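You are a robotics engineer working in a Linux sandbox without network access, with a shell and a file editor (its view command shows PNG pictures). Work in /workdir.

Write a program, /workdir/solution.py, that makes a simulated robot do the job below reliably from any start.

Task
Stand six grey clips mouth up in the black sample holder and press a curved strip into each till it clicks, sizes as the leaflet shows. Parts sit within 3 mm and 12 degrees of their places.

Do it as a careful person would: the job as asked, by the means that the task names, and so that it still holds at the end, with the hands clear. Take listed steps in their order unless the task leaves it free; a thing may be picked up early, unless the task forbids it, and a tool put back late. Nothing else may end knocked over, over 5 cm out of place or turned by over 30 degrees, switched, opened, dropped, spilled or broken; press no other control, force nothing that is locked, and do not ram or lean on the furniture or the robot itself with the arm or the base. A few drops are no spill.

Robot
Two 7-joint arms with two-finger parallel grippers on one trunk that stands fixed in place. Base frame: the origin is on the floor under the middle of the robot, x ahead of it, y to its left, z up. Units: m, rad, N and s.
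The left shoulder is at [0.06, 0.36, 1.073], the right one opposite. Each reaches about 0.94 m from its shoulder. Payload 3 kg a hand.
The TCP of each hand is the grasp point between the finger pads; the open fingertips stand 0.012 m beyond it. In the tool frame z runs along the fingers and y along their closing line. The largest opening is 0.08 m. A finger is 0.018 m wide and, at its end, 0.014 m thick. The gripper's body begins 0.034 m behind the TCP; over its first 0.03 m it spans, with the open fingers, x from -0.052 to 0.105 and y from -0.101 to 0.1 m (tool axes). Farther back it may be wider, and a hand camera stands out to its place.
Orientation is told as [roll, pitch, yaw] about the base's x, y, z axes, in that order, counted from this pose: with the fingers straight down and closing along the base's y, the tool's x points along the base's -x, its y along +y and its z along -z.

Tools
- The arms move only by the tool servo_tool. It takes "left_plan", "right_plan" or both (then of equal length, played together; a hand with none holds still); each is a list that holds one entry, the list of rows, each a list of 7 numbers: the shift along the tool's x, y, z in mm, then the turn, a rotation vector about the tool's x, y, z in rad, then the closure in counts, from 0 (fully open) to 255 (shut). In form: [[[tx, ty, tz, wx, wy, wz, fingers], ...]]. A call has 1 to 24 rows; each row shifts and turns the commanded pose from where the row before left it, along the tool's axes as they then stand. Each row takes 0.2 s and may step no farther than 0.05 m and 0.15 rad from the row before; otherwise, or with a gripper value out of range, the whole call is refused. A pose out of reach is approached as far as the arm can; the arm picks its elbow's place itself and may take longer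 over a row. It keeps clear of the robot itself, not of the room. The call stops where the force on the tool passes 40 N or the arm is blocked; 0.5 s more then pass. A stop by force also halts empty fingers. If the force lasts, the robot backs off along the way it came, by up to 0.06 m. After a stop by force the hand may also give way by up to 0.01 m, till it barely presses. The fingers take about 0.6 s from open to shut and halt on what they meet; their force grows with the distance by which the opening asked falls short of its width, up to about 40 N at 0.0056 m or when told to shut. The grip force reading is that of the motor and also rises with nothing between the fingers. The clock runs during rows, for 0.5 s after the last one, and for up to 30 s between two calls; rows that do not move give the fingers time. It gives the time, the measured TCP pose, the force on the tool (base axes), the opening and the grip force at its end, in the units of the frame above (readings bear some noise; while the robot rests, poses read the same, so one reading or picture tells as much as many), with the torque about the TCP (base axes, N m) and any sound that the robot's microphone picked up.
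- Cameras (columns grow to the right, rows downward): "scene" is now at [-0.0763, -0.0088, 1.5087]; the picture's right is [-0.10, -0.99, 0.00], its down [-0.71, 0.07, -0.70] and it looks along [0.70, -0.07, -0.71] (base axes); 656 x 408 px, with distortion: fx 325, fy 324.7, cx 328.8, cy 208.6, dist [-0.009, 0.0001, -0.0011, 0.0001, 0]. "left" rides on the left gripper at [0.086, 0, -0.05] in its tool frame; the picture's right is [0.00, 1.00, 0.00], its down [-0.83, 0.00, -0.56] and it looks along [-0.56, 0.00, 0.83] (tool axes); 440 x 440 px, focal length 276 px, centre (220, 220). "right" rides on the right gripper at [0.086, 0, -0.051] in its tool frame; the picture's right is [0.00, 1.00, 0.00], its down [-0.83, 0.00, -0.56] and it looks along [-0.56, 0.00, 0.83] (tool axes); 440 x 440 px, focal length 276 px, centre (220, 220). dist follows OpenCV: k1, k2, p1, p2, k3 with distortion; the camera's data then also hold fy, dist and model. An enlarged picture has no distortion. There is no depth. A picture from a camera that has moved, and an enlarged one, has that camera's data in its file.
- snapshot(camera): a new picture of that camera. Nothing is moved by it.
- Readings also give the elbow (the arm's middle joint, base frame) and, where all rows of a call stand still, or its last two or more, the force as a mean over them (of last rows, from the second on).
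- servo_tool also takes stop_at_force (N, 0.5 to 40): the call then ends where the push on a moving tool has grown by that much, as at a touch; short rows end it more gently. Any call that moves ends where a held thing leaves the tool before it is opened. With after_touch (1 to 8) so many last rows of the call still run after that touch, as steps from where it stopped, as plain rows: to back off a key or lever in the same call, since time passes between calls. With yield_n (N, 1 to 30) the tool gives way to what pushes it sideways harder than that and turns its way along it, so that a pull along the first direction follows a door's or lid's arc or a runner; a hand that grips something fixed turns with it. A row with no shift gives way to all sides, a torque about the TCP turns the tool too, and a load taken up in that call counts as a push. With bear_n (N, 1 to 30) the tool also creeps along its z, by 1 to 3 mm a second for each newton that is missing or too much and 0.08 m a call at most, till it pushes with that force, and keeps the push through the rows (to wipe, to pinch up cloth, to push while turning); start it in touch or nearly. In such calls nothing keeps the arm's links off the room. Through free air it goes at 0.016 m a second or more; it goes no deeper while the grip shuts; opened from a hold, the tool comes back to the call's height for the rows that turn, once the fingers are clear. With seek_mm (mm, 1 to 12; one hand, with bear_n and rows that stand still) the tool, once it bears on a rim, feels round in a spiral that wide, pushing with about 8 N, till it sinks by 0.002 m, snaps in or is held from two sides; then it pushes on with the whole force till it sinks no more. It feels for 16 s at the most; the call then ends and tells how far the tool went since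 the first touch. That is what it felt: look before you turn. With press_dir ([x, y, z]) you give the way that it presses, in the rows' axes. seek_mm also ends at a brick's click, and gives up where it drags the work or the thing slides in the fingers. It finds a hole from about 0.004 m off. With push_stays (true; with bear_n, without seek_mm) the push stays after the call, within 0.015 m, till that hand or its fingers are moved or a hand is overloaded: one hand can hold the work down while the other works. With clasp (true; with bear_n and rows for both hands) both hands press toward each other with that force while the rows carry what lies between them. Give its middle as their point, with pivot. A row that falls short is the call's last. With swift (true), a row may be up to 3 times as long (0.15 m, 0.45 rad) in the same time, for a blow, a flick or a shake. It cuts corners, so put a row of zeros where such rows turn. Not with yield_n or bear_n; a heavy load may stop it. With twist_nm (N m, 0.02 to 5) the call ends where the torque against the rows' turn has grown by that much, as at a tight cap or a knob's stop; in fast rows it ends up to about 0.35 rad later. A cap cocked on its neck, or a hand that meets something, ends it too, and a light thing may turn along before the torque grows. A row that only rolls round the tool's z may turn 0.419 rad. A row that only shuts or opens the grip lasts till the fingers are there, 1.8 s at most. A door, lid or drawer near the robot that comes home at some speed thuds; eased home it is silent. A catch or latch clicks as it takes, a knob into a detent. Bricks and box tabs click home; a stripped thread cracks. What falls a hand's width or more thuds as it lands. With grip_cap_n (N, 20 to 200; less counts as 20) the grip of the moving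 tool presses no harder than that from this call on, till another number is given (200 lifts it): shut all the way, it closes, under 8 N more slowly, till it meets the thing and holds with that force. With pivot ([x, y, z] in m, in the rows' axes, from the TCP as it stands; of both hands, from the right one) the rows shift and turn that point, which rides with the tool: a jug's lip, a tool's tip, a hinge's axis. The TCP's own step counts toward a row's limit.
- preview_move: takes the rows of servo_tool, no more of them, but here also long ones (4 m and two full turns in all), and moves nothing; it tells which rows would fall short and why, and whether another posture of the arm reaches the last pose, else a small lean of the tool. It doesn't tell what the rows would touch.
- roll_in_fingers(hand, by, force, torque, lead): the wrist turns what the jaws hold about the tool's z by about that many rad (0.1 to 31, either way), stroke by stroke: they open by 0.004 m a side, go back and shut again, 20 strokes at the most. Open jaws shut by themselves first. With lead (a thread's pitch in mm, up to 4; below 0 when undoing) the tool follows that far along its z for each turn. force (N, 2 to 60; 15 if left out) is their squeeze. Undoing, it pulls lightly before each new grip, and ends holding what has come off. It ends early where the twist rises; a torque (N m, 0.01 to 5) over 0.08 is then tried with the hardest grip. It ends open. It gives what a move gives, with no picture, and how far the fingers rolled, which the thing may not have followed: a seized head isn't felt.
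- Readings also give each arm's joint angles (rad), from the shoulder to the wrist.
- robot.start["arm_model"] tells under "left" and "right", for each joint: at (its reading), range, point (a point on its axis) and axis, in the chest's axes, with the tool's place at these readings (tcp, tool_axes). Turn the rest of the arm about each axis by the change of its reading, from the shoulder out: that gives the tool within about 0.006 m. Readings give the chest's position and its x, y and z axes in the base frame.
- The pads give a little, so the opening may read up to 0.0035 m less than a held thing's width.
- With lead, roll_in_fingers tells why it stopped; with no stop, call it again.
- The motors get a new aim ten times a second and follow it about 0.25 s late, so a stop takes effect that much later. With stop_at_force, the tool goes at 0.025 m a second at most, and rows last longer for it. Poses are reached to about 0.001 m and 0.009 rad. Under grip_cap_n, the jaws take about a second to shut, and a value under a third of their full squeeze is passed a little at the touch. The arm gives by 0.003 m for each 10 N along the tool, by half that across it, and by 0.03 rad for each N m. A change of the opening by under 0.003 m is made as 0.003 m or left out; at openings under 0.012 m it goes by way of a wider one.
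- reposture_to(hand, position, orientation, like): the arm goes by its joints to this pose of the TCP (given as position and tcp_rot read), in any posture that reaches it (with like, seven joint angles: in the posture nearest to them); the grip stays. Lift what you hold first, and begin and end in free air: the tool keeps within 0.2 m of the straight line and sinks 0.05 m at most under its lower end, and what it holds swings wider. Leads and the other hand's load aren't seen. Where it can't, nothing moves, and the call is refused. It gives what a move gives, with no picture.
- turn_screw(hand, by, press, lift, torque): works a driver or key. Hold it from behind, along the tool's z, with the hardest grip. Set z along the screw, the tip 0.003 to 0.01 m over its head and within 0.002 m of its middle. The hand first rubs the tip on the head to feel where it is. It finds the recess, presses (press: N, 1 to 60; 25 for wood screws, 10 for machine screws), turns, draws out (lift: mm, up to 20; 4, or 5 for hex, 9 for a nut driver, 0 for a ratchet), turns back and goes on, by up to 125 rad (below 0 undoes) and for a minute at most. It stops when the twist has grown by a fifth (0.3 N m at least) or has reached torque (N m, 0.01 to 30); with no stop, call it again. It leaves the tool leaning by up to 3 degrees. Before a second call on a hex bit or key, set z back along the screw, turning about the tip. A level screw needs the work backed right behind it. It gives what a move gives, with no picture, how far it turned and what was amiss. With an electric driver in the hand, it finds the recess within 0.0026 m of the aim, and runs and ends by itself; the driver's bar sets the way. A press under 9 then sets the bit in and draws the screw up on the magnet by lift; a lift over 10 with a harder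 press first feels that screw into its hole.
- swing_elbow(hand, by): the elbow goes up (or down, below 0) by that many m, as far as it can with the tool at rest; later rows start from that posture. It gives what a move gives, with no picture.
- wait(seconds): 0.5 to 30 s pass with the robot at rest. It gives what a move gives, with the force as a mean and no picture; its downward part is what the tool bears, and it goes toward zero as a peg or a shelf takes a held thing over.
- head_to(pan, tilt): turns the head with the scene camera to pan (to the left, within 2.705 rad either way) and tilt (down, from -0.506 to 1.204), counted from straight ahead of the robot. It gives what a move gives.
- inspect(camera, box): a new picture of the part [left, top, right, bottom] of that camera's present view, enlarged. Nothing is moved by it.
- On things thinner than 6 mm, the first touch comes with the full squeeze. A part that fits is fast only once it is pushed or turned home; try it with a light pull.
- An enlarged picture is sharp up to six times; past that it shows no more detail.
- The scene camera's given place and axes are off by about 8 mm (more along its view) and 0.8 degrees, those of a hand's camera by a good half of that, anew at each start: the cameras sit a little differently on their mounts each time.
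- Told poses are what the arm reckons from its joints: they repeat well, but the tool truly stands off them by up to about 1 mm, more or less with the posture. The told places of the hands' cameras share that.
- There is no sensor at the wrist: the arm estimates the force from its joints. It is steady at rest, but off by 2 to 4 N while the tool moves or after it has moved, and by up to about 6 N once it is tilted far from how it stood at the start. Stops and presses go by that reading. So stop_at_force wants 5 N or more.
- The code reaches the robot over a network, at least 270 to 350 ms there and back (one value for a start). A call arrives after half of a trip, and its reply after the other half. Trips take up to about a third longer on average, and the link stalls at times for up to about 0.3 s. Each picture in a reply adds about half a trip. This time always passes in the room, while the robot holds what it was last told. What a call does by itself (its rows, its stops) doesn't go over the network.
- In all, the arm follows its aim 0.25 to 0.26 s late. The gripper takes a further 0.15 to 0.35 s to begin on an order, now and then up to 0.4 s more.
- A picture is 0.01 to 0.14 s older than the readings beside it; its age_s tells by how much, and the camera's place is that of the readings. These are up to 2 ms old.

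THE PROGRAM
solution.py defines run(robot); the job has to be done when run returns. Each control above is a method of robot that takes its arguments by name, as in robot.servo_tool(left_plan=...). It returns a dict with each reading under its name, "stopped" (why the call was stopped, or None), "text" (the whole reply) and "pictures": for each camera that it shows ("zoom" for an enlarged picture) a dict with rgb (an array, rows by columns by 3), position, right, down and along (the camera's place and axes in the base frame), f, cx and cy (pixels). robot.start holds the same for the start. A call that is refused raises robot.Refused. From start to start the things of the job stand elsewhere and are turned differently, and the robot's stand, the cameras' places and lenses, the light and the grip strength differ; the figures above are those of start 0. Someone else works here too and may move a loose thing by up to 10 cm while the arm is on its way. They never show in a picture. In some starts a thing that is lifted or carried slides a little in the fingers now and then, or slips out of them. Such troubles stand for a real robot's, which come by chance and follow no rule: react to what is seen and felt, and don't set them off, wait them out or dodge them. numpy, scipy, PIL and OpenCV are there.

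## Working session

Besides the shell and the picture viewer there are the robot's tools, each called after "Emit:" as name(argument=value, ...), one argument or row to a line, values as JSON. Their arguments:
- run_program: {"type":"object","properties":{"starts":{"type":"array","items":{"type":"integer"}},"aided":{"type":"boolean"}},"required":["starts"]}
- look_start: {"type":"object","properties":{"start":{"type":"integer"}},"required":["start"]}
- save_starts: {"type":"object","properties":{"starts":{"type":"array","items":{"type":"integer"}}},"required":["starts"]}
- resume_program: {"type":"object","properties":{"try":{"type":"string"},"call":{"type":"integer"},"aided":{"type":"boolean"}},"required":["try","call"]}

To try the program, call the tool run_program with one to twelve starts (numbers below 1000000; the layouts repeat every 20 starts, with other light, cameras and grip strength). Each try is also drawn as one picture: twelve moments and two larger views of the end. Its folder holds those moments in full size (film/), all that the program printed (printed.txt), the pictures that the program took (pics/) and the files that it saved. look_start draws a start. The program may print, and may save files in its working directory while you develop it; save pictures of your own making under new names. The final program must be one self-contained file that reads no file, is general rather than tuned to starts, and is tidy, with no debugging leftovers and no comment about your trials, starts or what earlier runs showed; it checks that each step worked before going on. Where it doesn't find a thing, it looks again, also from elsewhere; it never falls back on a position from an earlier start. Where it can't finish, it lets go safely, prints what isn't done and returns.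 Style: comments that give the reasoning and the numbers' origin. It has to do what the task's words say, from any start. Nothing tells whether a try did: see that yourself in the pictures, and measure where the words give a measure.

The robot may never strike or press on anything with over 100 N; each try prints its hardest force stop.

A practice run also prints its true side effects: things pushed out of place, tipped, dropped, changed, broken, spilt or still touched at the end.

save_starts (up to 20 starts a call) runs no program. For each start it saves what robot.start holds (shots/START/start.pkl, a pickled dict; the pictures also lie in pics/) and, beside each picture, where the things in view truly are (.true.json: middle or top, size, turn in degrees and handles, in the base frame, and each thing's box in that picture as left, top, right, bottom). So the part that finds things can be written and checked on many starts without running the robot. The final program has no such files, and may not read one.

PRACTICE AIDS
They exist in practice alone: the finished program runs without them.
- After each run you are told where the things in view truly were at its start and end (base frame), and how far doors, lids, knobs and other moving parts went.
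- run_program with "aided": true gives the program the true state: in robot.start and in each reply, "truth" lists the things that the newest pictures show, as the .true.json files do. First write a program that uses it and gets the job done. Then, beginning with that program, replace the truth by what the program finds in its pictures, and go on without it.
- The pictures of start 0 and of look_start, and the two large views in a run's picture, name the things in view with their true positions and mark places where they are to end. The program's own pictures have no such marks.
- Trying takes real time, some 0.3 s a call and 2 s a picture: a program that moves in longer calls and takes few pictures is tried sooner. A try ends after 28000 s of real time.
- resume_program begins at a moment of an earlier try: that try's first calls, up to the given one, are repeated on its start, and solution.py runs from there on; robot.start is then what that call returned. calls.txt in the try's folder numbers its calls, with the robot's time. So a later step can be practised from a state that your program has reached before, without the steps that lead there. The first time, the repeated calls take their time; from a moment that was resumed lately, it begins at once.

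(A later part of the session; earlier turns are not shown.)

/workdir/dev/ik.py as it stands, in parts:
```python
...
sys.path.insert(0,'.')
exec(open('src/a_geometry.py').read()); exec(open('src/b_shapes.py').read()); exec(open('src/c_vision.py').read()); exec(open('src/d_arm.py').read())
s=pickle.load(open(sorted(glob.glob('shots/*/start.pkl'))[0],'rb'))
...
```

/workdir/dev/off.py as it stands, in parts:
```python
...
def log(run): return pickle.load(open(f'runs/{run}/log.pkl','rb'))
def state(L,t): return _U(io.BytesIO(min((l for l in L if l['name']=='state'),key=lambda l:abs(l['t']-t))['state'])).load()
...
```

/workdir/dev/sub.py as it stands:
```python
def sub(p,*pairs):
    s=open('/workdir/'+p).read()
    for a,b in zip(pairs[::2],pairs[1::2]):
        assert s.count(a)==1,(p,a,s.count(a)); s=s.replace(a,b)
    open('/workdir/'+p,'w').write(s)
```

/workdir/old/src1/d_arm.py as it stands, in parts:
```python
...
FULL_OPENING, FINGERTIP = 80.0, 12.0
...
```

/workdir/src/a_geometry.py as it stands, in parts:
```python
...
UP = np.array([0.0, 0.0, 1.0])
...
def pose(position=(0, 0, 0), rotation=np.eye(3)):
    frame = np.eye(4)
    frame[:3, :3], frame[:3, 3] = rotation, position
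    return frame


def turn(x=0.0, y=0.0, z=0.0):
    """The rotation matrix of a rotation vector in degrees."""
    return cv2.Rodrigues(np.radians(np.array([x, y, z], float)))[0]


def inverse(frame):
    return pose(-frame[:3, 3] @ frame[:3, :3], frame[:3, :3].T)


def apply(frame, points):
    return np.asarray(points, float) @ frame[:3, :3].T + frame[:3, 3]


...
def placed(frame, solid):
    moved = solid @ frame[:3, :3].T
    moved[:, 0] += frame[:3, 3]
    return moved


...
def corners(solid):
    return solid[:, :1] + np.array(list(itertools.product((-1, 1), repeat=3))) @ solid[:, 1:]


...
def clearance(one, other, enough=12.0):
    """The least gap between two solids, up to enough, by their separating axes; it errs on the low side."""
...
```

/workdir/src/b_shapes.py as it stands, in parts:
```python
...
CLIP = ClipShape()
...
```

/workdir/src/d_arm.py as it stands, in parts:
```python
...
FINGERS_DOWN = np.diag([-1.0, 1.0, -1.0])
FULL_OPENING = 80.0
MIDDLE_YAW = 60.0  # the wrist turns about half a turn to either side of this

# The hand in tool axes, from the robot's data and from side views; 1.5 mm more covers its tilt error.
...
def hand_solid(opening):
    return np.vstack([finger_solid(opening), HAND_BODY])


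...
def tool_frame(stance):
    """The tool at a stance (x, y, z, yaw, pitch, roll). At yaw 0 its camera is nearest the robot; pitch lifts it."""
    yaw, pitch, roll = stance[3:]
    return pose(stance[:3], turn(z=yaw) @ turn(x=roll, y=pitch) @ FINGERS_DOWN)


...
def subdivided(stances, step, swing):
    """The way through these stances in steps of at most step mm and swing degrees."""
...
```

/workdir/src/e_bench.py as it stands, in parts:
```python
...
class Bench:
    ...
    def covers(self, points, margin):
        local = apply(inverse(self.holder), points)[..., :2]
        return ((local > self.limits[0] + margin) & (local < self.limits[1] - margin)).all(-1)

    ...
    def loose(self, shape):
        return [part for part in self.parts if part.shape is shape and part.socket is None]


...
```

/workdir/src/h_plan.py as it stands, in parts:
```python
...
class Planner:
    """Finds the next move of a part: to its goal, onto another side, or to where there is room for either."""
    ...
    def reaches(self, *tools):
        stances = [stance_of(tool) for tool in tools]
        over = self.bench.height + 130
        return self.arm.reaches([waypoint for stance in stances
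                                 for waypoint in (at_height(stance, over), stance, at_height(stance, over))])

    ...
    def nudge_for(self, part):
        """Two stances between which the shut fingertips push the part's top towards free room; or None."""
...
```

```bash
cd /workdir; cat src/g_survey.py src/h_plan.py
```

```text
# ---------------------------------------------------------------------------
# Finding the parts
# ---------------------------------------------------------------------------

RACK_LEAN = 3.0  # degrees that a strip leans in its slot, the way it bends


def grey_patches(bench, pictures):
    """Points where the pictures show the parts' bluish grey, the largest patches first.

    In log(green / red) the parts lie about 0.05 above the holder and racks, the mat 0.45 above, its border
    0.45 below. Thin seams between those colours are too narrow to count. The holder's flanks mirror the mat
    in the parts' tint, but are darker than its top.
    """
    holder, top = placed(bench.holder, HOLDER.solid), placed(bench.holder, boxes((-23, 17, -114, 114, -0.1, 0)))
    logs = [np.log(cv2.GaussianBlur(picture.rgb, (0, 0), 1.5) + 4) for picture in pictures]
    colours = [np.dstack([log[..., 0], log[..., 1] - log[..., 0]]) for log in logs]
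    black = np.median(np.vstack([colour[picture.covered_by(top)] for colour, picture in zip(colours, pictures)]), 0)
    patches = []
    for picture, colour in zip(pictures, colours):
        light, tint = (colour - black).transpose(2, 0, 1)
        points = picture.on_plane(np.indices(tint.shape)[::-1].transpose(1, 2, 0), bench.height + 5)
        pixel_size = np.linalg.norm(points[len(points) // 2, -1] - points[len(points) // 2, 0]) / tint.shape[1]
        least = np.where(picture.covered_by(grown(bench.fixtures, 1.5)), 0.022, -0.2)
        flank = picture.covered_by(grown(holder, 1.5)) & ~picture.covered_by(top) & (light < 0.1)
        known = np.vstack([grown(part.solid, 2.5) for part in bench.parts] + [grown(picture.blockers, 2)])
        mask = (tint > least) & (tint < 0.3) & bench.covers(points, 8) & ~flank & ~picture.covered_by(known)
        for blob in blobs(opened(mask, 2 * int(1.3 / pixel_size) + 1)):
            if (area := len(blob) * pixel_size ** 2) > 14:
                patches.append((area, points[blob[:, 1], blob[:, 0]].mean(0)))
    return [point for _, point in sorted(patches, key=lambda patch: -patch[0])]


def settled(bench, part):
    """Take the fit's noise out of a part's tilt and height: it rests on the table or on the holder."""
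    up = part.frame[:3, :3] @ part.rest[1]
    if up[2] > np.cos(np.radians(4)):
        part.frame = turned(part.frame, part.shape.middle, np.degrees(np.cross(up, UP)) @ part.frame[:3, :3])
    for height in (bench.height, bench.height + HOLDER_HEIGHT):
        if -3.5 < part.bottom - height < 2.5:
            part.frame = raised(part.frame, height - part.bottom)
    return part


def match_parts(bench, shapes, pictures, spot, leaning):
    """Try the shapes at the spot in steps of 15 degrees, on their rests or leaning in any way; then flip the best.

    Gives the matches that show enough of a part and that neither sink into the table nor float over the sockets.
    """
    heights, angles = np.linspace(-1, 1, 180), np.arange(180) * np.pi * (3 - np.sqrt(5))  # an even net on a ball
    net = np.c_[np.sqrt(1 - heights ** 2)[:, None] * np.c_[np.cos(angles), np.sin(angles)], heights]
    matches = []
    for shape in shapes:
        poses = [resting(shape, up, np.zeros(3)) for up in (net if leaning else [up for _, up in shape.rests])]
        guesses = [pose(spot, turn(z=yaw)) @ each for yaw in range(0, 360, 15) for each in poses]
        found = recognise(shape, guesses, pictures, 11 + 0.4 * shape.radius, slack=8, tries=16 if leaning else 8)
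        best = max(found, key=lambda match: match.evidence).frame
        guesses = [best @ pose(shape.middle, flip) @ pose(-shape.middle) for flip in shape.flips]
        matches += found + recognise(shape, guesses, pictures, 0.4 * shape.radius, slack=8, tries=len(guesses))
    return [match for match in matches if match.evidence > 45 and match.support > 0.65
            and -3 < Part(match.shape, match.frame).bottom - bench.height < 25]


def examine(worker, point, shapes):
    """Look at a point from more and more sides till one part in one pose clearly fits best. Gives it, or None."""
    bench, pictures, part = worker.bench, [], None
    on_fixture = inside(point[None], grown(bench.fixtures, 6))[0]
    spot = np.r_[point[:2], bench.height + HOLDER_HEIGHT * on_fixture]
    reach = max(shape.radius for shape in shapes)
    for yaw in (0, 70, -50, 130, 35):
        if not worker.view(spot + 5 * UP, yaw):
            continue
        pictures.append(worker.arm.close_up(spot + 5 * UP, 1.3 * reach + 12, bench.things()))
        if len(pictures) < 2:
            continue
        matches = match_parts(bench, shapes, pictures, spot, leaning=False)
        if not any(match.support > 0.76 for match in matches):
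            matches += match_parts(bench, shapes, pictures, spot, leaning=True)
        if not matches:
            if len(pictures) > 2:
                return None
            continue
        best = max(matches, key=lambda match: match.evidence)
        part = settled(bench, Part(best.shape, best.frame))
        spot = np.r_[part.middle[:2], part.bottom]
        if best.support > 0.79 and all(match.evidence < best.evidence - 30 for match in matches
                                       if match.shape is not best.shape or angle_between(match.frame, best.frame) > 30):
            break
    return part


def read_row(worker, row, feet, slack, yaws=(0, -35)):
    """The best match of a strip at each of these frames along the rack or the holder, seen from two sides."""
    bench, views = worker.bench, []
    blockers = bench.things([part for part in bench.parts if part.shape is not CLIP])
    for yaw in yaws:
        worker.travel(worker.arm.aimed_at(apply(row, [15, 0, 25]), 260, bench.yaw + yaw, 0))
        views.append([worker.arm.close_up(apply(foot, [14, 0, 24]), 38, blockers) for foot in feet])
    return [max((match for shape in STRIPS for match in recognise(shape, [foot], pictures, 5, slack)),
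                key=lambda match: match.evidence) for foot, pictures in zip(feet, zip(*views))]


def read_rack(worker):
    """Tell the size of the strip in each slot of the rack that isn't known."""
    bench = worker.bench
    slots = [bench.strip_rack @ pose([0, y, 0], turn(y=RACK_LEAN)) for y in ROW]
    slots = [slot for slot in slots if all(np.linalg.norm((part.frame - slot)[:3, 3]) > 8 for part in bench.parts)]
    for slot, best in zip(slots, read_row(worker, bench.strip_rack, slots, slack=2)):
        if best.support > 0.7:
            bench.parts.append(Part(best.shape, slot, slot))


def missing(bench, shapes):
    """Those of the shapes of which not all parts are known."""
    counts = collections.Counter(part.shape for part in bench.parts)
    return [shape for shape in shapes if counts[shape] < (6 if shape is CLIP else 2)]


def survey(worker):
    """Find the parts that are not yet known, looking from up to three places."""
    bench, arm = worker.bench, worker.arm
    (front, right), (back, left) = bench.limits
    if missing(bench, STRIPS):
        read_rack(worker)
    for side, yaw in ((0, 0), (50, -25), (-50, 25)):
        if not missing(bench, SHAPES):
            return
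        middle = bench.spot((front + back) / 2 + 40, (left + right) / 2 + side)
        if not worker.get_to(arm.aimed_at(middle, 410, bench.yaw + yaw, 15)):
            continue
        tiles = [arm.close_up(bench.spot(x, y), 95)
                 for x in (front + 70, back - 70) for y in np.linspace(right + 75, left - 75, 4)]
        points = grey_patches(bench, tiles)
        for kind in ([CLIP], STRIPS):
            duds = []
            for point in points:
                known = np.vstack([NOTHING, *[part.solid for part in bench.parts]])
                if not missing(bench, kind) or len(duds) == 3:
                    break
                if inside(point[None], grown(known, 9))[0] or any(np.linalg.norm(point - dud) < 9 for dud in duds):
                    continue
                part = examine(worker, point, missing(bench, kind))
                if part and all(np.linalg.norm(part.middle - other.middle) > 4 for other in bench.parts):
                    bench.parts.append(part)
                else:
                    duds.append(point)
# ---------------------------------------------------------------------------
# Choosing grips and places
# ---------------------------------------------------------------------------

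# A part is tipped by a quarter turn about the closing line: gripped with the camera 44 degrees up, it is
# set down with the camera 46 degrees down. The camera then hangs below the fingertips, beyond the table's edge.
TIPPING_PITCH = -46
OFF_TABLE = 0.8  # how far the fingertips stay over the table
MOST_LEAN = 48  # degrees from the vertical at which the hand's connector meets the table
PAD_CORNERS = np.array([(-9, 0, 9), (-6, 0, 12), (6, 0, 12), (9, 0, 9)])
PAD_SHIFTS = np.array([(x, 0, z) for x in np.arange(-12, 12.1, 1.0) for z in np.arange(-12, 12.1, 0.75)])


def grips_for(part, up, pinch, side, pitch, free_foot, anchor=None):
    """(cost, grip) for the pads' possible places on the part, if the tool is to have this pitch once up points up."""
    across = side * pinch.line
    rotation = np.column_stack([np.cross(across, up), across, up]) @ turn(y=pitch) @ FINGERS_DOWN
    rises = part.frame[2, :3] @ rotation
    if abs(across @ up) > 0.1 or abs(rises[1]) > 0.4 or -rises[2] < np.cos(np.radians(MOST_LEAN)):
        return []
    origins = (pinch.touch.mean(0) if anchor is None else anchor) + (PAD_SHIFTS - [0, 0, 6]) @ rotation.T
    x, _, z = ((pinch.touch - origins[:, None]) @ rotation).transpose(2, 0, 1)
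    on_pad = (abs(x) < 9) & (z > -5) & (z < 12) & (abs(x) + z < 18)
    contact = on_pad.sum(1) * (on_pad & (z < 12 - pinch.depth)).any(1)
    pads, body = origins[:, None] + PAD_CORNERS @ rotation.T, corners(part.shape.hull)
    bare_now, bare_then = ((pads @ way).min(1) - (body @ way).min() for way in (part.frame[2, :3], up))
    costs = (0.3 * np.linalg.norm(PAD_SHIFTS, axis=1) + 200 / np.maximum(contact, 1) + 0.08 * abs(pitch)
             + 4 * np.maximum(-bare_then, 0) + 6 * pinch.depth)
    return [(costs[index], Grip(pinch, pose(origins[index], rotation)))
            for index in np.nonzero((contact >= 12) & (bare_now >= 1) & (bare_then >= free_foot))[0]]


def fitting_grips(part):
    """Grips with which the part can go straight to its goal, the camera facing it as the leaflet does."""
    shape = part.shape
    return [option for pitch in (0, -8, 8, -16, 16, -24, 24)
            for option in grips_for(part, UP, shape.pinches[0], 1, pitch, shape.free_foot, shape.grip_point)]


def tipping_grips(part):
    """(side up, grips) for each rest that is one tip nearer to the goal."""
    return [(up, [option for pinch in part.shape.pinches for side in (1, -1)
                  for option in grips_for(part, up, pinch, side, TIPPING_PITCH, OFF_TABLE - part.shape.fall)])
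            for tips, up in part.shape.rests if tips == part.rest[0] - 1]


def carrying_grips(part):
    return [option for pinch in part.shape.pinches for side in (1, -1) for pitch in (0, -15, 15, 30)
            for option in grips_for(part, part.rest[1], pinch, side, pitch, OFF_TABLE)]


def room_for(frame, grip, obstacles, slack):
    """The least gap (up to 2.5 mm) round the hand that grips a part at this frame, landing slack mm to any side."""
    hand = placed(frame @ grip.tool, gripping_solid(grip.pinch))
    shifts = slack * np.array([(1, 0, 0), (-1, 0, 0), (0, 1, 0), (0, -1, 0)])[:4 if slack else 1]
    return clearance(np.vstack([placed(pose(shift), hand) for shift in shifts]), obstacles, 2.5)


class Planner:
    """Finds the next move of a part: to its goal, onto another side, or to where there is room for either."""

    def __init__(self, arm, bench):
        self.arm, self.bench = arm, bench

    def reaches(self, *tools):
        stances = [stance_of(tool) for tool in tools]
        over = self.bench.height + 130
        return self.arm.reaches([waypoint for stance in stances
                                 for waypoint in (at_height(stance, over), stance, at_height(stance, over))])

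    def free_grips(self, part, options, slack, goal=None):
        """The grips that have room at the part and at its goal and that the arm reaches, cheapest first."""
        obstacles, unreachable = self.bench.obstacles([part]), []
        queue = [(cost, index, False) for index, (cost, _) in enumerate(options)]
        heapq.heapify(queue)
        while queue:
            cost, index, judged = heapq.heappop(queue)
            grip = options[index][1]
            frames = [part.frame] if goal is None else [part.frame, goal]
            if not judged:
                gap = min(room_for(frame, grip, obstacles, slack * (frame is part.frame)) for frame in frames)
                if gap > 0.8:
                    heapq.heappush(queue, (cost + 3 * (2.5 - gap), index, True))
            elif not any(np.allclose(grip.tool[:3, :3], rotation) for rotation in unreachable):
                unreachable.append(grip.tool[:3, :3])  # one grip of each direction is enough
                if self.reaches(*[frame @ grip.tool for frame in frames]):
                    yield grip

    def place_for(self, part, grip, up, look_ahead=False):
        """A free place to rest the part with this side up; with look_ahead, one that has room for its next grip."""
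        bench, shape = self.bench, part.shape
        obstacles, things = bench.obstacles([part]), bench.things([part])
        model = Part(shape, resting(shape, up, np.zeros(3)))
        fall = max(OFF_TABLE - apply(model.frame @ grip.tool, PAD_CORNERS)[:, 2].min(), 0)
        grips = [Grip(grip.pinch, pose(fall * up) @ grip.tool)]
        if look_ahead:
            onward = fitting_grips(model) or [option for _, options in tipping_grips(model) for option in options]
            grips += [each for _, each in sorted(onward, key=lambda option: option[0])[:1]]
        yaws = [stance_of(model.frame @ each.tool)[3] for each in grips]
        low, high = bench.limits + [[40], [-40]]
        options = []
        for x, y, yaw in itertools.product(*map(np.arange, low, high, (25, 25)), range(-90, 181, 30)):
            spot, angle = bench.spot(x, y), bench.yaw + yaw - yaws[0]
            swing = abs(yaw) + abs(wrapped(yaws[-1] + angle))
            options.append((np.linalg.norm(spot - part.middle) + 1.5 * swing, x, y, angle))
        refusals = []
        for _, x, y, angle in sorted(options):
            place = pose(bench.spot(x, y), turn(z=angle)) @ model.frame
            if (clearance(placed(place, shape.hull), things, 13) < 12
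                    or any(room_for(place, each, obstacles, slack=4) < 1.5 for each in grips)
                    or any(old == angle and np.hypot(x - old_x, y - old_y) < 70 for old_x, old_y, old in refusals)):
                continue
            if self.reaches(*[place @ each.tool for each in grips]):
                return place
            refusals.append((x, y, angle))
        return None

    def nudge_for(self, part):
        """Two stances between which the shut fingertips push the part's top towards free room; or None."""
        bench, points = self.bench, apply(part.frame, part.shape.points)
        obstacles, things, top = bench.obstacles([part]), bench.things([part]), points[np.argmax(points[:, 2])]
        options = []
        for angle, across, depth in itertools.product(range(-90, 270, 30), (0, 90), (6, 4, 2.5)):
            way, yaw = turn(z=angle)[:, 0], (angle + across + 60) % 180 - 60
            if bench.covers(part.middle + 30 * way, 20):
                room = sum(clearance(placed(pose(step * way + UP), part.solid), things, 1) for step in (4, 8, 16))
                stances = [np.r_[top + step * way + (12 - depth) * UP, yaw, 0, 0] for step in (-26, 4)]
                options.append((room + 0.3 * depth, stances))
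        for _, (start, end) in sorted(options, key=lambda option: -option[0]):
            hands = [placed(tool_frame(stance), hand_solid(0)) for stance in subdivided([start, end], 8, 1)]
            if (clearance(hands[0], part.solid) > 0.8 and clearance(np.vstack(hands), obstacles) > 0.8
                    and self.reaches(tool_frame(start))):
                return start, end
        return None

    def next_move(self, part, goal, slack):
        """(grip, place), where the place may be the goal; or None. slack is extra room round the fingers."""
        for grip in self.free_grips(part, fitting_grips(part), slack, goal):
            return grip, goal
        tips = [(*tip, look_ahead) for look_ahead in (True, False) for tip in tipping_grips(part)]
        for up, options, look_ahead in [*tips, (part.rest[1], carrying_grips(part), True)]:
            for grip in itertools.islice(self.free_grips(part, options, slack), 4):
                if (place := self.place_for(part, grip, up, look_ahead)) is not None:
                    return grip, place
        return None
```

```bash
cd /workdir; cat src/i_job.py; cat dev/x_drop.py dev/dbg.py dev/wrap.py /tmp/d.py /tmp/t.py mk.sh
```

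```text
# ---------------------------------------------------------------------------
# The job
# ---------------------------------------------------------------------------

# The leaflet's order: all clips from left to right, then two short, two medium and two long strips.
STEPS = [(CLIP, index) for index in range(6)] + [(STRIPS[index // 2], index) for index in range(6)]
MOST_PUSH = 38.0                    # N; the arm stops itself at 40
MOST_MOVES, MOST_FAILURES = 20, 7  # for one step; a part that has fallen badly takes four moves


def mouth_down(picture, frame):
    """Whether the clip at this frame is the other way up. Lying on its back, it hardly showed which end is open."""
    as_known, turned_over = (evidence(edge_hits(CLIP, fit(CLIP, each, [picture], np.ones(6), (3, 2, 2)), [picture]))
                             for each in (frame, turned(frame, CLIP.middle, (0, 180, 0))))
    return turned_over > as_known


class Job:
    def __init__(self, robot):
        self.robot, self.arm = robot, Arm(robot, 'right')
        self.bench = self.worker = self.planner = None
        self.unsure = True  # whether there may be parts that are not known

    def prepare(self):
        idle = Arm(self.robot, 'left')
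        idle.go(np.array([400, 420, max(idle.aim[2], 1050), 0, 0, 0]))  # out of the way
        self.bench = find_bench(self.robot, self.arm)
        self.worker, self.planner = Worker(self.arm, self.bench), Planner(self.arm, self.bench)

    def look_at(self, index, height, radius, subjects):
        """A close picture over a socket. It is tied to the socket, which takes out the arm's and camera's errors."""
        socket = self.bench.socket(index)
        picture = self.arm.close_up(apply(socket, height * UP), radius, self.bench.things(subjects))
        blockers = picture.blockers
        picture.blockers = np.vstack([self.arm.fingers, *[part.solid for part in self.bench.parts]])
        picture = tied(picture, SOCKET, socket)
        if support(edge_hits(SOCKET, socket, [picture])) < 0.55:
            raise Setback('the socket is not to be seen')
        picture.blockers = blockers
        return picture

    def feel_foot(self, index):
        """Stand the held part on the holder beside the socket, to learn how far it reaches below the hand."""
        bench, worker, part = self.bench, self.worker, self.worker.part
        places = [pose(bench.holder[:3, 0] * x) @ bench.goal(part.shape, index) for x in (-16, 14)]
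        place = max(places, key=lambda place: min(worker.gap([stance_of(raised(place, 4) @ worker.grip.tool)]), 1))
        worker.travel(stance_of(raised(place, 12) @ worker.grip.tool))
        if worker.lower(22) > 21:
            raise Setback(f'the {part.shape.name} is not felt in the fingers')
        self.arm.shift(-1.5 * UP)  # the stop has backed off a little
        part.frame = worker.held_frame
        worker.note_held(raised(part.frame, bench.holder[2, 3] - part.bottom))

    def hover(self, index, target, subjects):
        """Bring the held part over its socket and see how it truly sits in the fingers. Gives the picture.

        A picture leaves open where along the line of sight the part is; the height found by touch settles that.
        """
        worker, part = self.worker, self.worker.part
        line, twist = worker.grip.pinch.line, part.shape.twist
        for _ in range(3):
            self.feel_foot(index)
            worker.travel(stance_of(target @ worker.grip.tool))
            part.frame = worker.held_frame
            bottom = part.bottom
            picture = self.look_at(index, bottom - self.bench.holder[2, 3], 21, [part, *subjects])
            guesses = [pose(x * self.bench.holder[:3, 0]) @ turned(part.frame, worker.grip.tool[:3, 3], angle * line)
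                       for x in range(-6, 7, 3) for angle in range(-twist, twist + 1, 5)]
            spread = np.r_[np.full(3, 2.0), 0.4 * (1 - abs(line)) + (0.01 + twist / 5) * abs(line)]
            quality, part.frame = locate(part.shape, guesses, [picture], 4, spread, tries=6)
            if quality < 0.45:
                raise Setback(f'the {part.shape.name} is not seen in the fingers')
            worker.note_held(slid(part.frame, part.frame[:3, 3], picture.eye, bottom - part.bottom))
            if abs(difference(target, part.frame)).max() < 5:
                break
        return picture

    def seen_fitted(self, part, index, picture):
        """Whether the picture shows the part at its goal. Notes where exactly it is."""
        goal = self.bench.goal(part.shape, index)
        quality, frame = locate(part.shape, [goal], [picture], 3, [1, 1, 1, 3, 3, 3])
        part.frame = slid(frame, apply(frame, part.shape.middle), picture.eye, goal[2, 3] - frame[2, 3])
        error = abs(difference(goal, frame))
        return quality > 0.55 and error[:3].max() < 3.5 and error[3:].max() < 10

    def leave_fitted(self, index):
        """Let go of the part at its goal. Tells whether it is seen to stay there."""
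        part = self.worker.part
        part.frame = self.bench.goal(part.shape, index)
        self.worker.release(25)
        picture = self.look_at(index, min(part.shape.middle[2], 16), min(part.shape.radius + 9, 30), [part])
        return self.seen_fitted(part, index, picture)

    def review(self):
        """Check that the fitted strips stand in their places. Those not seen from any side are lost with their clips."""
        bench = self.bench
        doubtful = [part for part in bench.parts if part.shape is not CLIP and part.socket is not None]
        for yaws in ((0, -35), (15, 45)):
            if doubtful:
                matches = read_row(self.worker, bench.holder, [part.frame for part in doubtful], 4, yaws)
                doubtful = [part for part, match in zip(doubtful, matches)
                            if match.shape is not part.shape or match.support < 0.55]
        bench.parts = [part for part in bench.parts if part.socket not in [strip.socket for strip in doubtful]]

    def stand_clip(self, index):
        worker, clip, goal = self.worker, self.worker.part, self.bench.goal(CLIP, index)
        for _ in range(4):
            if mouth_down(self.hover(index, raised(goal, SOCKET_HEIGHT + 4), []), clip.frame):
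                raise Setback('the clip is held mouth down')
            tool = raised(goal, SOCKET_HEIGHT + 2) @ worker.grip.tool
            self.arm.go(stance_of(tool))
            worker.align(tool, inverse(worker.grip.tool)[:3, 3], np.array([0.55, 0.55, 1.2]))
            worker.lower(SOCKET_HEIGHT + 8)
            if worker.held_frame[2, 3] - goal[2, 3] > 2:
                self.arm.seek(SEEK_PUSH, 3)
            worker.check_load()
            if worker.held_frame[2, 3] - goal[2, 3] < 2:
                if not self.leave_fitted(index):
                    raise Setback('the clip does not stand as it should')
                clip.socket = index
                return
        raise Setback('the clip does not go into its socket')

    def enter_clip(self, mouth, roll):
        """Thread the held strip into the mouth (a frame). Tells whether it got down to the catch.

        The slot is only 0.3 mm wider than the strip, less than the arm's scatter. So the strip is rolled, one
        corner dips in and slides up to its guide, and then the other drops in. The clip's slotted face is 4 mm
        taller than the band across its back. The strip is laid against that face, which leads it past the band.
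        """
        worker, arm = self.worker, self.arm

        def tool(x, y, z, angle=0):
            return mouth @ pose([x, y * np.sign(roll), z], turn(x=angle)) @ worker.grip.tool

        def feel(*steps):
            arm.follow([stance_of(tool(*step)) + trim for step in steps], step=1.5, stop_at_force=TOUCH + 2)
            return mouth[2, 3] - worker.held_frame[2, 3]

        start = tool(0.3, 1, 3, roll)
        arm.go(stance_of(start), step=4)
        worker.align(start, inverse(worker.grip.tool)[:3, 3], np.array([0.55, 0.55, 1]))
        trim = arm.aim - stance_of(start)
        if all(feel((0.3, before, -1.5, roll), (0.3, after, -1.5, roll), (0.3, after, -3.5, roll)) < 1.5
               for before, after in ((1, -1.5), (-1.5, -2.5))):
            return False
        feel((0.3, 0, -3.5), (-1, 0, -3.5))
        if feel((-1, 0, -8)) < 6 and feel((-2, 0, -3.5), (-2, 0, -8)) < 6:
            return False
        return feel((-0.3, 0, -8), (-0.3, 0, -18)) > 9.9

    def press_home(self):
        """Push harder step by step till the click is heard.

        The arm gives sideways under the push, by up to 4 mm. Each step takes that back, to keep the push straight.
        """
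        arm, start = self.arm, self.arm.tool[:2, 3]
        for _ in range(16):
            if arm.heard_snap or arm.force[2] > MOST_PUSH or arm.shift([*(start - arm.tool[:2, 3]), -2], step=1.2):
                break
        return arm.heard_snap

    def press_strip(self, index):
        bench, worker = self.bench, self.worker
        strip, clip, socket = worker.part, bench.fitted(index, clip=True), bench.socket(index)
        for roll, offset in ((7, 0), (7, 0.5), (-7, 0), (-7, -0.5)):
            # From 9 mm over the clip, the strip's end is seen clear of the holder's back edge.
            picture = self.hover(index, raised(socket, CLIP.size[2] + 9), [clip])
            picture.blockers = np.vstack([picture.blockers, strip.solid])
            if not self.seen_fitted(clip, index, picture):
                bench.parts.remove(clip)
                raise Setback('the clip is no longer in its socket')
            mouth = pose(apply(clip.frame, [0, offset, CLIP.size[2]]), socket[:3, :3])
            if self.enter_clip(mouth, roll) and self.press_home():
                strip.socket = index  # it has clicked, so pulling at it again would lift the clip out
                if not self.leave_fitted(index) or not self.undone():
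                    self.review()
                return
            worker.check_load()
            self.arm.follow([at_height(self.arm.aim, self.arm.tool[2, 3] + 16)], step=3)
        raise Setback('the strip does not click into its clip')

    def choose(self, shape, goal, failures):
        """(part, grip, place) of the next move. Parts in the way of the row go first, lying ones last.

        After repeated failures the fingers get more room, where that can be had. If no part can be gripped,
        one is pushed out of its corner, and all are looked for anew.
        """
        bench = self.bench
        row = placed(bench.holder, boxes((-16, 16, -120, 120, 4, 40)))
        parts = sorted(bench.loose(shape), key=lambda part: (part.rest[0], np.linalg.norm(part.middle - goal[:3, 3])))
        parts = [part for part in parts if clearance(part.solid, row) < 0] or parts
        for slack, part in itertools.product(sorted({1.5 * min(failures, 3), 0}, reverse=True), parts):
            if move := self.planner.next_move(part, goal, slack):
                return part, *move
        stances = next(filter(None, map(self.planner.nudge_for, parts)), None)
        bench.parts = [part for part in bench.parts if part not in parts]
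        if stances:
            self.worker.nudge(*stances)
        raise Setback(f'no {shape.name} is found that the hand can take')

    def advance(self, shape, index, failures):
        """Move one part a step towards this socket."""
        bench, worker, goal = self.bench, self.worker, self.bench.goal(shape, index)
        if self.unsure or not bench.loose(shape):
            survey(worker)
            self.unsure = False
        part, grip, place = self.choose(shape, goal, failures)
        try:
            worker.pick(part, grip)
            if place is not goal:
                worker.put(place)
            elif shape is CLIP:
                self.stand_clip(index)
            else:
                self.press_strip(index)
        except (Setback, self.robot.Refused):
            self.let_go()
            if part.socket is None:
                bench.parts.remove(part)
            raise

    def let_go(self):
        """Free the hand. What it still holds goes back to its slot or to a free place; failing that, straight down."""
        worker, arm, part = self.worker, self.arm, self.worker.part
        arm.follow([at_height(arm.aim, arm.tool[2, 3] + 15)], step=5)
        if part and arm.opening > SHUT:
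            part.frame = worker.held_frame
            with contextlib.suppress(Setback, self.robot.Refused):
                place = self.planner.place_for(part, worker.grip, part.rest[1]) if part.slot is None else part.slot
                if place is not None:
                    worker.put(place)
        if worker.part and arm.opening > SHUT:
            worker.lower(arm.tool[2, 3] - self.bench.height)
            worker.release()
        worker.part = worker.grip = None
        arm.set_opening(30)

    def undone(self):
        return [(shape, index) for shape, index in STEPS
                if self.bench is None or not self.bench.fitted(index, shape is CLIP)]

    def work(self):
        moves, failures = collections.Counter(), collections.Counter()
        while self.undone() and moves[step := self.undone()[0]] < MOST_MOVES:
            moves[step] += 1
            try:
                self.advance(*step, failures[step])
            except (Setback, self.robot.Refused):
                failures[step] += 1
                self.unsure = True
                if failures[step] > MOST_FAILURES:
                    raise

    def withdraw(self):
        if self.bench:
            self.arm.follow([at_height(self.arm.aim, max(self.arm.aim[2], self.bench.height + 220))])


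def run(robot):
    job = Job(robot)
    try:
        job.prepare()
        job.work()
    except (Setback, robot.Refused) as trouble:
        print('Stopped:', trouble)
    job.withdraw()
    for shape, index in job.undone():
        print(f'Not done: the {shape.name} at place {index + 1} from the left.')

# dev only: make the held part fall once per step, at a share of its first way
MAX_SETBACKS,MAX_TIME=14,3000
import random
DROPPED=set()
def _truth_line(robot,kind):
    try:
        for t in truth(robot) or []:
            if kind in t['name']: say('   truth',{k:(np.round(np.array(v)*1000,1).tolist() if k in('middle','size','top') else v) for k,v in t.items() if k in('name','middle','size','turn','top')})
    except Exception as e: say('no truth',e)
_tr=Worker.travel
def tr(self,goal):
    job=JOB[-1] if JOB else None
    if self.part and job:
        import sys
        shape,index=job.undone()[0]; key=(shape.name.split()[-1],index); who=sys._getframe(1).f_code.co_name
        if DROPS.get(key)=='hover' and key not in DROPPED:
            if who=='hover': DROPS[key]=random.uniform(0.5,1)
            else: return _tr(self,goal)
        if DROPS.get(key)=='keep' and key not in DROPPED:
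            if who=='hover': DROPPED.add(key); raise Setback('injected, still held')
            else: return _tr(self,goal)
        if key in DROPS and key not in DROPPED:
            DROPPED.add(key); legs=self.route(goal); way=subdivided([self.arm.aim,*sum(legs,[])],3,2)
            if isinstance(DROPS[key],tuple):
                x,y,z,yaw,pitch=DROPS[key]; _tr(self,np.r_[self.bench.spot(x,y)+[0,0,z],yaw,pitch,0])
            else: n=max(1,int(DROPS[key]*(len(way)-1))); self.arm.follow(way[1:n+1:4]+[way[n]])
            say('INJECT drop at',self.held_frame[:3,3]-self.bench.holder[:3,3])
            self.arm.set_opening(self.grip.pinch.width+4); self.arm.set_opening(0)
            raise Setback('injected')
    return _tr(self,goal)
Worker.travel=tr
import pickle
LOG=[]
OUT=open('out.txt','w')
np.set_printoptions(suppress=True,linewidth=200,precision=2)
NOW={'t':0,'setbacks':0}
LAST={'q':None}
class Abort(BaseException): pass
MAX_SETBACKS,MAX_TIME=5,2200
def say(*a): print('%6.1f'%NOW['t'],*a,file=OUT,flush=True)
def note(name,**kw): LOG.append(dict(name=name,t=NOW['t'],**kw))
_enlarge=Arm.enlarge
def _enl(self,*a,**k):
    import sys
    p=_enlarge(self,*a,**k); f=sys._getframe(1)
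    while f.f_code.co_name in("close_up","<listcomp>","<genexpr>","view","look_at","w"): f=f.f_back
    p.entry=dict(name=f.f_code.co_name,t=NOW['t'],side=self.side,rgb=p.rgb.astype(np.uint8),told=p.told,frame=p.frame,focal=p.focal,centre=p.centre,blockers=p.blockers,drawn=[],tool=self.tool,opening=self.opening,text='',fits=[])
    LOG.append(p.entry); return p
Arm.enlarge=_enl
_read=Arm._read
def _rd(self,reply):
    _read(self,reply); NOW['t']=reply['time']
    if reply.get('stopped'): say('STOP',self.side,self.tool[:3,3],self.force,reply['stopped'][30:95])
    if reply.get('heard'): say('HEARD',reply['heard'])
    if NOW['t']>MAX_TIME: raise Abort('time')
Arm._read=_rd
_reaches=Arm.reaches
def _rch(self,stances):
    r=_reaches(self,stances)
    if not r: say('unreachable',np.round(stances[-1]))
    return r
Arm.reaches=_rch
def _mark(p,shape,frame,q):
    if hasattr(p,'entry'):
        p.entry['drawn']=p.entry['drawn'][-3:]+[p.outline(shape,frame)[1]]; p.entry['text']+=' %.2f'%q; p.entry['frame']=p.frame
        p.entry['fits'].append((getattr(shape,'name','thing'),frame,p.frame,p.blockers))
_locate=locate
def locate(shape,frames,pictures,*a,**k):
    r=_locate(shape,frames,pictures,*a,**k); LAST['q']=round(float(r[0]),2)
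    for p in pictures: _mark(p,shape,r[1],r[0])
    return r
_recognise=recognise
def recognise(shape,frames,pictures,*a,**k):
    r=_recognise(shape,frames,pictures,*a,**k); m=max(r,key=lambda m:m.evidence)
    LAST['q']='%.2f/%.0f rival %.0f n=%d'%(m.support,m.evidence,max([o.evidence for o in r if angle_between(o.frame,m.frame)>30],default=0),len(pictures))
    for p in pictures: _mark(tied(p,shape,m.frame),shape,m.frame,m.support)
    return r
_init=Setback.__init__
def _si(self,*a):
    _init(self,*a); say('SETBACK',*a,'q',LAST['q']); NOW['setbacks']+=1
    if NOW['setbacks']>=MAX_SETBACKS: raise Abort('setbacks')
Setback.__init__=_si
def save(): pickle.dump(LOG,open('log.pkl','wb'))
def truth(robot):
    T=robot.snapshot(camera='scene').get('truth'); return T['things'] if isinstance(T,dict) else T

_go=Arm.go
def _g(self,*stances,**k):
    try: return _go(self,*stances,**k)
    finally:
        if abs(self.stance-stances[-1]).max()>2.5: say('OFF',self.stance,'want',stances[-1],self.reply[self.side+'_joint angles'],self.opening,self.reply['text'][-200:].replace('\n',' ') if self.reply['stopped'] is None else '')
Arm.go=_g

import functools,traceback,time as _time
def _fmt(p): 
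    f=p.frame; return f"{p.shape.name} at {p.middle} up={f[2,:3]} yaw={heading(f[:3,0]):.0f}"
def trace(owner,name,before=None,after=None):
    fn=getattr(owner,name) if owner else globals()[name]
    def w(*a,**k):
        if before: say(name,before(*a,**k))
        t0=_time.process_time(); r=fn(*a,**k)
        if after: say(name,'->',after(r,*a,**k),'(%.1fs)'%(_time.process_time()-t0))
        return r
    if owner: setattr(owner,name,w)
    else: globals()[name]=w
trace(None,'examine',after=lambda r,w,p,s:f"{p} => {_fmt(r) if r else None} q={LAST.get('m')}")
_mp=match_parts
def match_parts(bench,shapes,pictures,spot,leaning):
    r=_mp(bench,shapes,pictures,spot,leaning)
    if r:
        m=max(r,key=lambda m:m.evidence); LAST['m']='%.2f/%.0f rival %.0f n=%d%s'%(m.support,m.evidence,max([o.evidence for o in r if angle_between(o.frame,m.frame)>30 or o.shape is not m.shape],default=0),len(pictures),' lean'*leaning)
        for p in pictures: _mark(tied(p,m.shape,m.frame),m.shape,m.frame,m.support)
    else: LAST['m']='nothing n=%d'%len(pictures)
    return r
trace(None,'read_row',after=lambda r,*a,**k:[(m.shape.name[0],round(float(m.support),2)) for m in r])
trace(None,'read_rack',after=lambda r,w:[(p.shape.name[0],int(p.middle[1])) for p in w.bench.parts if p.shape is not CLIP])
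trace(None,'find_bench',after=lambda B,r,A:f"{B.holder[:3,3]} yaw {B.yaw:.2f} lim {B.limits.ravel()} mount {A.mount}")
trace(None,'grey_patches',after=lambda r,*a:len(r))
trace(Planner,'next_move',after=lambda r,s,p,g,sl:f"{_fmt(p)} slack {sl}: "+(f"w={r[0].pinch.width} pick {stance_of(p.frame@r[0].tool)} to {'GOAL' if r[1] is g else stance_of(r[1]@r[0].tool)}" if r else 'NONE'))
trace(Worker,'pick',after=lambda r,w,p,g:f"q={LAST['q']} {p.middle} w={w.arm.opening:.1f} dev {difference(g.tool,w.grip.tool)} j {w.arm.reply['right_joint angles']}")
_nh=Worker.note_held
def nh(self,frame):
    import sys
    who=sys._getframe(1).f_code.co_name
    say(who,'moved by',difference(self.held_frame,frame),'free fit',difference(frame,self.part.frame)[:3] if who=='hover' else '','q',LAST['q'],'F',self.arm.force,'w %.1f'%self.arm.opening); _nh(self,frame)
Worker.note_held=nh
trace(Worker,'align',after=lambda r,w,t,p,tol:apply(t,p)-apply(w.arm.tool,p))
trace(Worker,'lower',after=lambda r,w,d,**k:f"{r:.1f}/{d:.1f} F={w.arm.force}"+foot(w))
def foot(w):
    if not w.part: return ''
    p=apply(inverse(w.bench.holder),w.held_frame[:3,3]); p[1]-=ROW[np.argmin(abs(ROW-p[1]))]; return f" foot {p}"
JOB=[]
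_sk=Arm.seek
def sk(self,*a):
    w=JOB[-1].worker; a0=self.aim.copy(); _sk(self,*a); t=self.reply['text']; say('SEEK',foot(w),'F',self.force,'stance',self.stance-a0,'|',t[:t.find('time:')].replace('\n',' ')[:400],[k for k in self.reply if not k.startswith(('left','right'))])
    if w.part: self.close_up(w.held_frame[:3,3],14)
Arm.seek=sk
trace(Job,'press_home',after=lambda r,j:f"{r} F={j.arm.force} foot z {j.worker.held_frame[2,3]-j.bench.holder[2,3]:.1f}")
trace(Job,'seen_fitted',after=lambda r,j,p,i,pic:f"{r} {p.shape.name} {i} q={LAST['q']} {difference(j.bench.goal(p.shape,i),p.frame)}")
_cl=Worker.check_load
def cl(self):
    if self.part and not self.holds(self.grip.pinch): say('opening',self.arm.opening,'for',self.grip.pinch.width)
    _cl(self)
Worker.check_load=cl
trace(Planner,'nudge_for',after=lambda r,s,p:f'{_fmt(p)} {r}')
trace(Worker,'nudge',after=lambda r,w,a,b:w.arm.stance)
_run=run
def run(robot):
    try: _run(robot)
    except Abort as a: say('ABORT',a)
    except Exception: say(traceback.format_exc()); raise
    finally: say('END'); save()

import io,base64
class _P(pickle.Pickler):
    def persistent_id(self,o):
        if isinstance(o,Shape): return ('shape',SHAPES.index(o))
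        if o is _P.robot: return ('robot',0)
        if isinstance(o,type) and o.__name__ in ('Job','Arm','Worker','Planner','Bench','Part','Grip','Pinch'): return ('class',o.__name__)
class _U(pickle.Unpickler):
    def persistent_load(self,k): return SHAPES[k[1]] if k[0]=='shape' else _P.robot if k[0]=='robot' else globals()[k[1]]
def dump_state(job):
    _P.robot=job.robot; r=job.arm.reply; job.arm.reply={k:v for k,v in r.items() if k!='pictures'}
    b=io.BytesIO(); _P(b).dump(job); job.arm.reply=r; note('state',state=b.getvalue())
def load_state(robot,data):
    _P.robot=robot; return _U(io.BytesIO(base64.b64decode(data))).load()
_adv=Job.advance
def adv(self,*a):
    JOB[:]=[self]; dump_state(self); say('== STEP',a[0].name,a[1]); return _adv(self,*a)
Job.advance=adv

_fo=Arm.follow
def fo(self,*a,**k):
    import sys
    r=_fo(self,*a,**k)
    if sys._getframe(1).f_code.co_name=='feel': say('  feel',foot(JOB[-1].worker),'roll %.1f'%self.stance[5],'F',self.force,'STOPPED' if r else '')
    return r
Arm.follow=fo
trace(Job,'enter_clip',after=lambda r,j,m,roll:(r,j.arm.close_up(m[:3,3],14) and ''))
_sh=Arm.shift
def sh(self,*a,**k):
    import sys
    r=_sh(self,*a,**k)
    if sys._getframe(1).f_code.co_name=='press_home': say('  press',foot(JOB[-1].worker),'F',self.force,'pitch %.1f'%self.stance[4],'STOPPED' if r else '')
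    return r
Arm.shift=sh
trace(Arm,'swing_elbow',after=lambda r,a,h:(h,a.reply['right_joint angles']))

DROPS={('clip',0):0.9,('clip',1):'hover',('clip',2):0.5,('clip',3):'hover',('clip',4):'keep',('clip',5):0.7,('strip',0):'keep',('strip',1):'hover',('strip',2):0.8,('strip',4):'keep',('strip',5):'hover'}
MAX_SETBACKS,MAX_TIME=22,3500
_so=Arm.set_opening
def so(self,o):
    _so(self,o)
    if o==0 and self.opening<2: say('shut reads',self.opening)
Arm.set_opening=so
exec(open('dev/off.py').read())
L=log('034_start11'); J=state(L,227.4+10); J=state(L,289.9); B=J.bench; P=Planner(None,B); P.reaches=lambda *t:True
for part in B.loose(CLIP):
    t0=time.time(); r=P.nudge_for(part); print(part.middle,r,time.time()-t0)
#!/bin/sh
cd /workdir; cat src/[a-z]_*.py dev/dbg.py dev/wrap.py $@ > solution.py; python3 -c "import ast;ast.parse(open('solution.py').read())"; python3 -m pyflakes solution.py 2>/dev/null | head
```

```bash
cd /workdir; cat dev/off.py; cat > /tmp/t.py <<'EOF'
exec(open('dev/off.py').read())
L=log('034_start11'); J=state(L,289.9); B=J.bench; P=Planner(None,B); P.reaches=lambda *t:True
for part in B.parts:
    print(part.shape.name, apply(inverse(B.holder),part.middle), part.frame[2,:3], part.socket)
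part=[p for p in B.loose(CLIP) if abs(apply(inverse(B.holder),p.middle)[0]+10)<5][0]
points = apply(part.frame, part.shape.points)
obstacles, things, top = B.obstacles([part]), B.things([part]), points[np.argmax(points[:, 2])]
print(apply(inverse(B.holder),top))
print(np.round(apply(inverse(B.holder),corners(part.solid)[0]),1))
for angle, across, depth in itertools.product(range(-90, 270, 30), (0, 90), (6, 4, 2.5)):
    way, yaw = turn(z=angle)[:, 0], (angle + across + 60) % 180 - 60
    room = sum(clearance(placed(pose(step * way + UP), part.solid), things, 1) for step in (4, 8, 16))
    stances = [np.r_[top + step * way + (12 - depth) * UP, yaw, 0, 0] for step in (-26, 4)]
    hands = [placed(tool_frame(stance), hand_solid(0)) for stance in subdivided(stances, 8, 1)]
    print(angle,across,depth,'room %.1f start %.1f obst %.1f'%(room,clearance(hands[0], part.solid),clearance(np.vstack(hands), obstacles)))
EOF
python3 /tmp/t.py
```

```text
# offline helpers: exec(open('dev/off.py').read())
import glob,pickle,io,base64,time
for f in sorted(glob.glob('src/[a-z]_*.py')): exec(open(f).read())
np.set_printoptions(precision=2,suppress=True,linewidth=200)
class _U(pickle.Unpickler):
    def persistent_load(self,k): return SHAPES[k[1]] if k[0]=='shape' else None if k[0]=='robot' else globals()[k[1]]
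def log(run): return pickle.load(open(f'runs/{run}/log.pkl','rb'))
def state(L,t): return _U(io.BytesIO(min((l for l in L if l['name']=='state'),key=lambda l:abs(l['t']-t))['state'])).load()
def pic(l):
    p=Picture.__new__(Picture); p.told,p.frame,p.focal,p.centre,p.rgb,p.blockers,p.maps=l['told'],l['frame'],l['focal'],l['centre'],l['rgb'].astype(np.float32),l['blockers'],{}; return p
long strip [111.88  89.12  22.15] [-0.05  0.    1.  ] None
short strip [100.06  53.1   14.61] [-0.05  0.    1.  ] None
medium strip [104.6   17.11  18.31] [-0.05  0.    1.  ] None
long strip [112.03 -18.88  22.15] [-0.05  0.    1.  ] None
short strip [100.21 -54.9   14.61] [-0.05  0.    1.  ] None
medium strip [104.75 -90.89  18.31] [-0.05  0.    1.  ] None
clip [-119.56  126.83   -1.05] [0. 0. 1.] None
clip [-0.05 54.37  6.95] [ 0.   -0.01  1.  ] 1
clip [  29.35 -184.4    -1.05] [-0. -0.  1.] None
clip [-115.26  -62.33   -1.05] [ 0. -0.  1.] None
clip [ 0.18 90.15  6.95] [ 0.   -0.01  1.  ] 0
clip [-10.13  65.6    5.56] [0.5  0.87 0.01] None
[-10.52  57.21  11.13]
[[ -9.6  74.2   0. ]
 [-18.6  63.6   0.1]
 [-11.2  75.6   3.8]
 [-20.2  65.    3.9]
 [ -0.   66.2   7.2]
 [ -9.   55.6   7.3]
 [ -1.7  67.6  11. ]
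 [-10.7  57.   11.1]]
-90 0 6 room -5.8 start 2.0 obst -6.2
-90 0 4 room -5.8 start 3.5 obst -6.2
-90 0 2.5 room -5.8 start 4.6 obst -5.3
-90 90 6 room -5.8 start -3.6 obst -0.7
-90 90 4 room -5.8 start -1.9 obst -0.7
-90 90 2.5 room -5.8 start -0.6 obst -0.7
-60 0 6 room -18.9 start 3.7 obst -8.2
-60 0 4 room -18.9 start 4.8 obst -6.8
-60 0 2.5 room -18.9 start 6.0 obst -5.3
-60 90 6 room -18.9 start -0.7 obst -5.8
-60 90 4 room -18.9 start 1.0 obst -3.9
-60 90 2.5 room -18.9 start 2.3 obst -3.9
-30 0 6 room -17.7 start 6.0 obst -5.8
-30 0 4 room -17.7 start 7.7 obst -5.0
-30 0 2.5 room -17.7 start 8.0 obst -5.0
-30 90 6 room -17.7 start 0.6 obst -8.1
-30 90 4 room -17.7 start 2.4 obst -6.8
-30 90 2.5 room -17.7 start 3.7 obst -5.3
0 0 6 room -10.7 start 7.8 obst -4.7
0 0 4 room -10.7 start 9.4 obst -3.8
0 0 2.5 room -10.7 start 10.3 obst -2.3
0 90 6 room -10.7 start 2.6 obst -8.2
0 90 4 room -10.7 start 3.7 obst -6.8
0 90 2.5 room -10.7 start 4.9 obst -5.3
30 0 6 room -5.8 start 12.0 obst -7.7
30 0 4 room -5.8 start 12.0 obst -6.8
30 0 2.5 room -5.8 start 12.0 obst -5.3
30 90 6 room -5.8 start 8.2 obst -5.8
30 90 4 room -5.8 start 8.5 obst -5.6
30 90 2.5 room -5.8 start 8.5 obst -5.3
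60 0 6 room -5.3 start 12.0 obst -8.2
60 0 4 room -5.3 start 12.0 obst -6.8
60 0 2.5 room -5.3 start 12.0 obst -5.3
60 90 6 room -5.3 start 10.8 obst -4.0
60 90 4 room -5.3 start 10.8 obst -3.8
60 90 2.5 room -5.3 start 10.9 obst -2.3
90 0 6 room -0.0 start 12.0 obst -6.2
90 0 4 room -0.0 start 12.0 obst -6.2
90 0 2.5 room -0.0 start 12.0 obst -5.3
90 90 6 room -0.0 start 9.9 obst -0.7
90 90 4 room -0.0 start 9.9 obst -0.7
90 90 2.5 room -0.0 start 9.9 obst -0.7
120 0 6 room 3.0 start 12.0 obst -8.2
120 0 4 room 3.0 start 12.0 obst -6.8
120 0 2.5 room 3.0 start 12.0 obst -5.3
120 90 6 room 3.0 start 9.3 obst -5.8
120 90 4 room 3.0 start 9.3 obst -3.9
120 90 2.5 room 3.0 start 9.3 obst -3.9
150 0 6 room 3.0 start 12.0 obst -8.2
150 0 4 room 3.0 start 12.0 obst -6.8
150 0 2.5 room 3.0 start 12.0 obst -5.3
150 90 6 room 3.0 start 7.5 obst -8.1
150 90 4 room 3.0 start 7.9 obst -6.8
150 90 2.5 room 3.0 start 8.0 obst -5.3
180 0 6 room 3.0 start 6.5 obst -7.7
180 0 4 room 3.0 start 7.1 obst -6.8
180 0 2.5 room 3.0 start 7.7 obst -5.3
180 90 6 room 3.0 start 1.3 obst -8.2
180 90 4 room 3.0 start 2.1 obst -6.8
180 90 2.5 room 3.0 start 2.8 obst -5.3
210 0 6 room 3.0 start 3.5 obst -8.2
210 0 4 room 3.0 start 3.9 obst -6.8
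210 0 2.5 room 3.0 start 4.2 obst -5.3
210 90 6 room 3.0 start -2.1 obst -5.8
210 90 4 room 3.0 start -2.0 obst -5.6
210 90 2.5 room 3.0 start -1.8 obst -5.3
240 0 6 room 2.1 start 2.6 obst -8.2
240 0 4 room 2.1 start 3.2 obst -6.8
240 0 2.5 room 2.1 start 3.6 obst -5.3
240 90 6 room 2.1 start -3.4 obst -5.8
240 90 4 room 2.1 start -3.0 obst -4.4
240 90 2.5 room 2.1 start -2.4 obst -4.4
```

```bash
cd /workdir; cat > /tmp/e.py <<'EOF'
s=open('../src/h_plan.py').read()
a=s.index('    def nudge_for'); b=s.index('    def next_move')
s=s[:a]+'''    def nudge_for(self, part):
        """Two stances between which the shut fingertips push the part towards free room; or None."""
        bench, options = self.bench, []
        obstacles, things = bench.obstacles([part]), bench.things([part])
        for angle, across in itertools.product(range(-90, 270, 30), (0, 90)):
            (way, side, _), yaw = turn(z=angle).T, (angle + across + 60) % 180 - 60
            if bench.covers(part.middle + 30 * way, 20):
                room = sum(clearance(placed(pose(step * way + UP), part.solid), things, 1) for step in (4, 8, 16))
                for offset, rise in itertools.product(range(-9, 10, 3), (1.5, 4, 7)):
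                    end = np.r_[(part.middle + offset * side)[:2], part.bottom + FINGERTIP + rise, yaw, 0, 0]
                    start = end - np.r_[(part.shape.radius + 17) * way, 0, 0, 0]
                    options.append((0.2 * abs(offset) + 0.3 * rise - room, start, end))
        for _, start, end in sorted(options, key=lambda option: option[0]):
            hands = [placed(tool_frame(stance), hand_solid(0)) for stance in subdivided([start, end], 8, 1)]
            if (clearance(hands[0], part.solid) > 0.8 and clearance(hands[-1], part.solid) < -2
                    and clearance(np.vstack(hands), obstacles) > 0.8 and self.reaches(tool_frame(start))):
                return start, end
        return None

'''+s[b:]
open('../src/h_plan.py','w').write(s)
from sub import sub
sub('src/d_arm.py','FULL_OPENING = 80.0\n','FULL_OPENING = 80.0\nFINGERTIP = 12.0   # how far the fingers reach beyond the TCP\n')
EOF
cd dev; PYTHONPATH=. python3 /tmp/e.py; cd ..; cat > /tmp/t.py <<'EOF'
exec(open('dev/off.py').read())
L=log('034_start11'); J=state(L,289.9); B=J.bench; P=Planner(None,B); P.reaches=lambda *t:True
for part in B.loose(CLIP):
    t0=time.time(); r=P.nudge_for(part); print(apply(inverse(B.holder),part.middle),[np.r_[apply(inverse(B.holder),s[:3]),s[3]] for s in r] if r else None,time.time()-t0)
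EOF
python3 /tmp/t.py
```

```text
[-119.56  126.83   -1.05] [array([-119.61,  154.03,    5.5 ,   90.  ]), array([-119.56,  126.83,    5.5 ,   90.  ])] 0.02255082130432129
[  29.35 -184.4    -1.05] [array([  29.3 , -157.21,    5.5 ,   90.  ]), array([  29.35, -184.4 ,    5.5 ,   90.  ])] 0.028699636459350586
[-115.26  -62.33   -1.05] [array([-115.3 ,  -35.14,    5.5 ,   90.  ]), array([-115.26,  -62.33,    5.5 ,   90.  ])] 0.022194385528564453
[-10.13  65.6    5.56] [array([17.06, 71.65, 16.  , 90.  ]), array([-10.14,  71.6 ,  16.  ,  90.  ])] 0.16834115982055664
```

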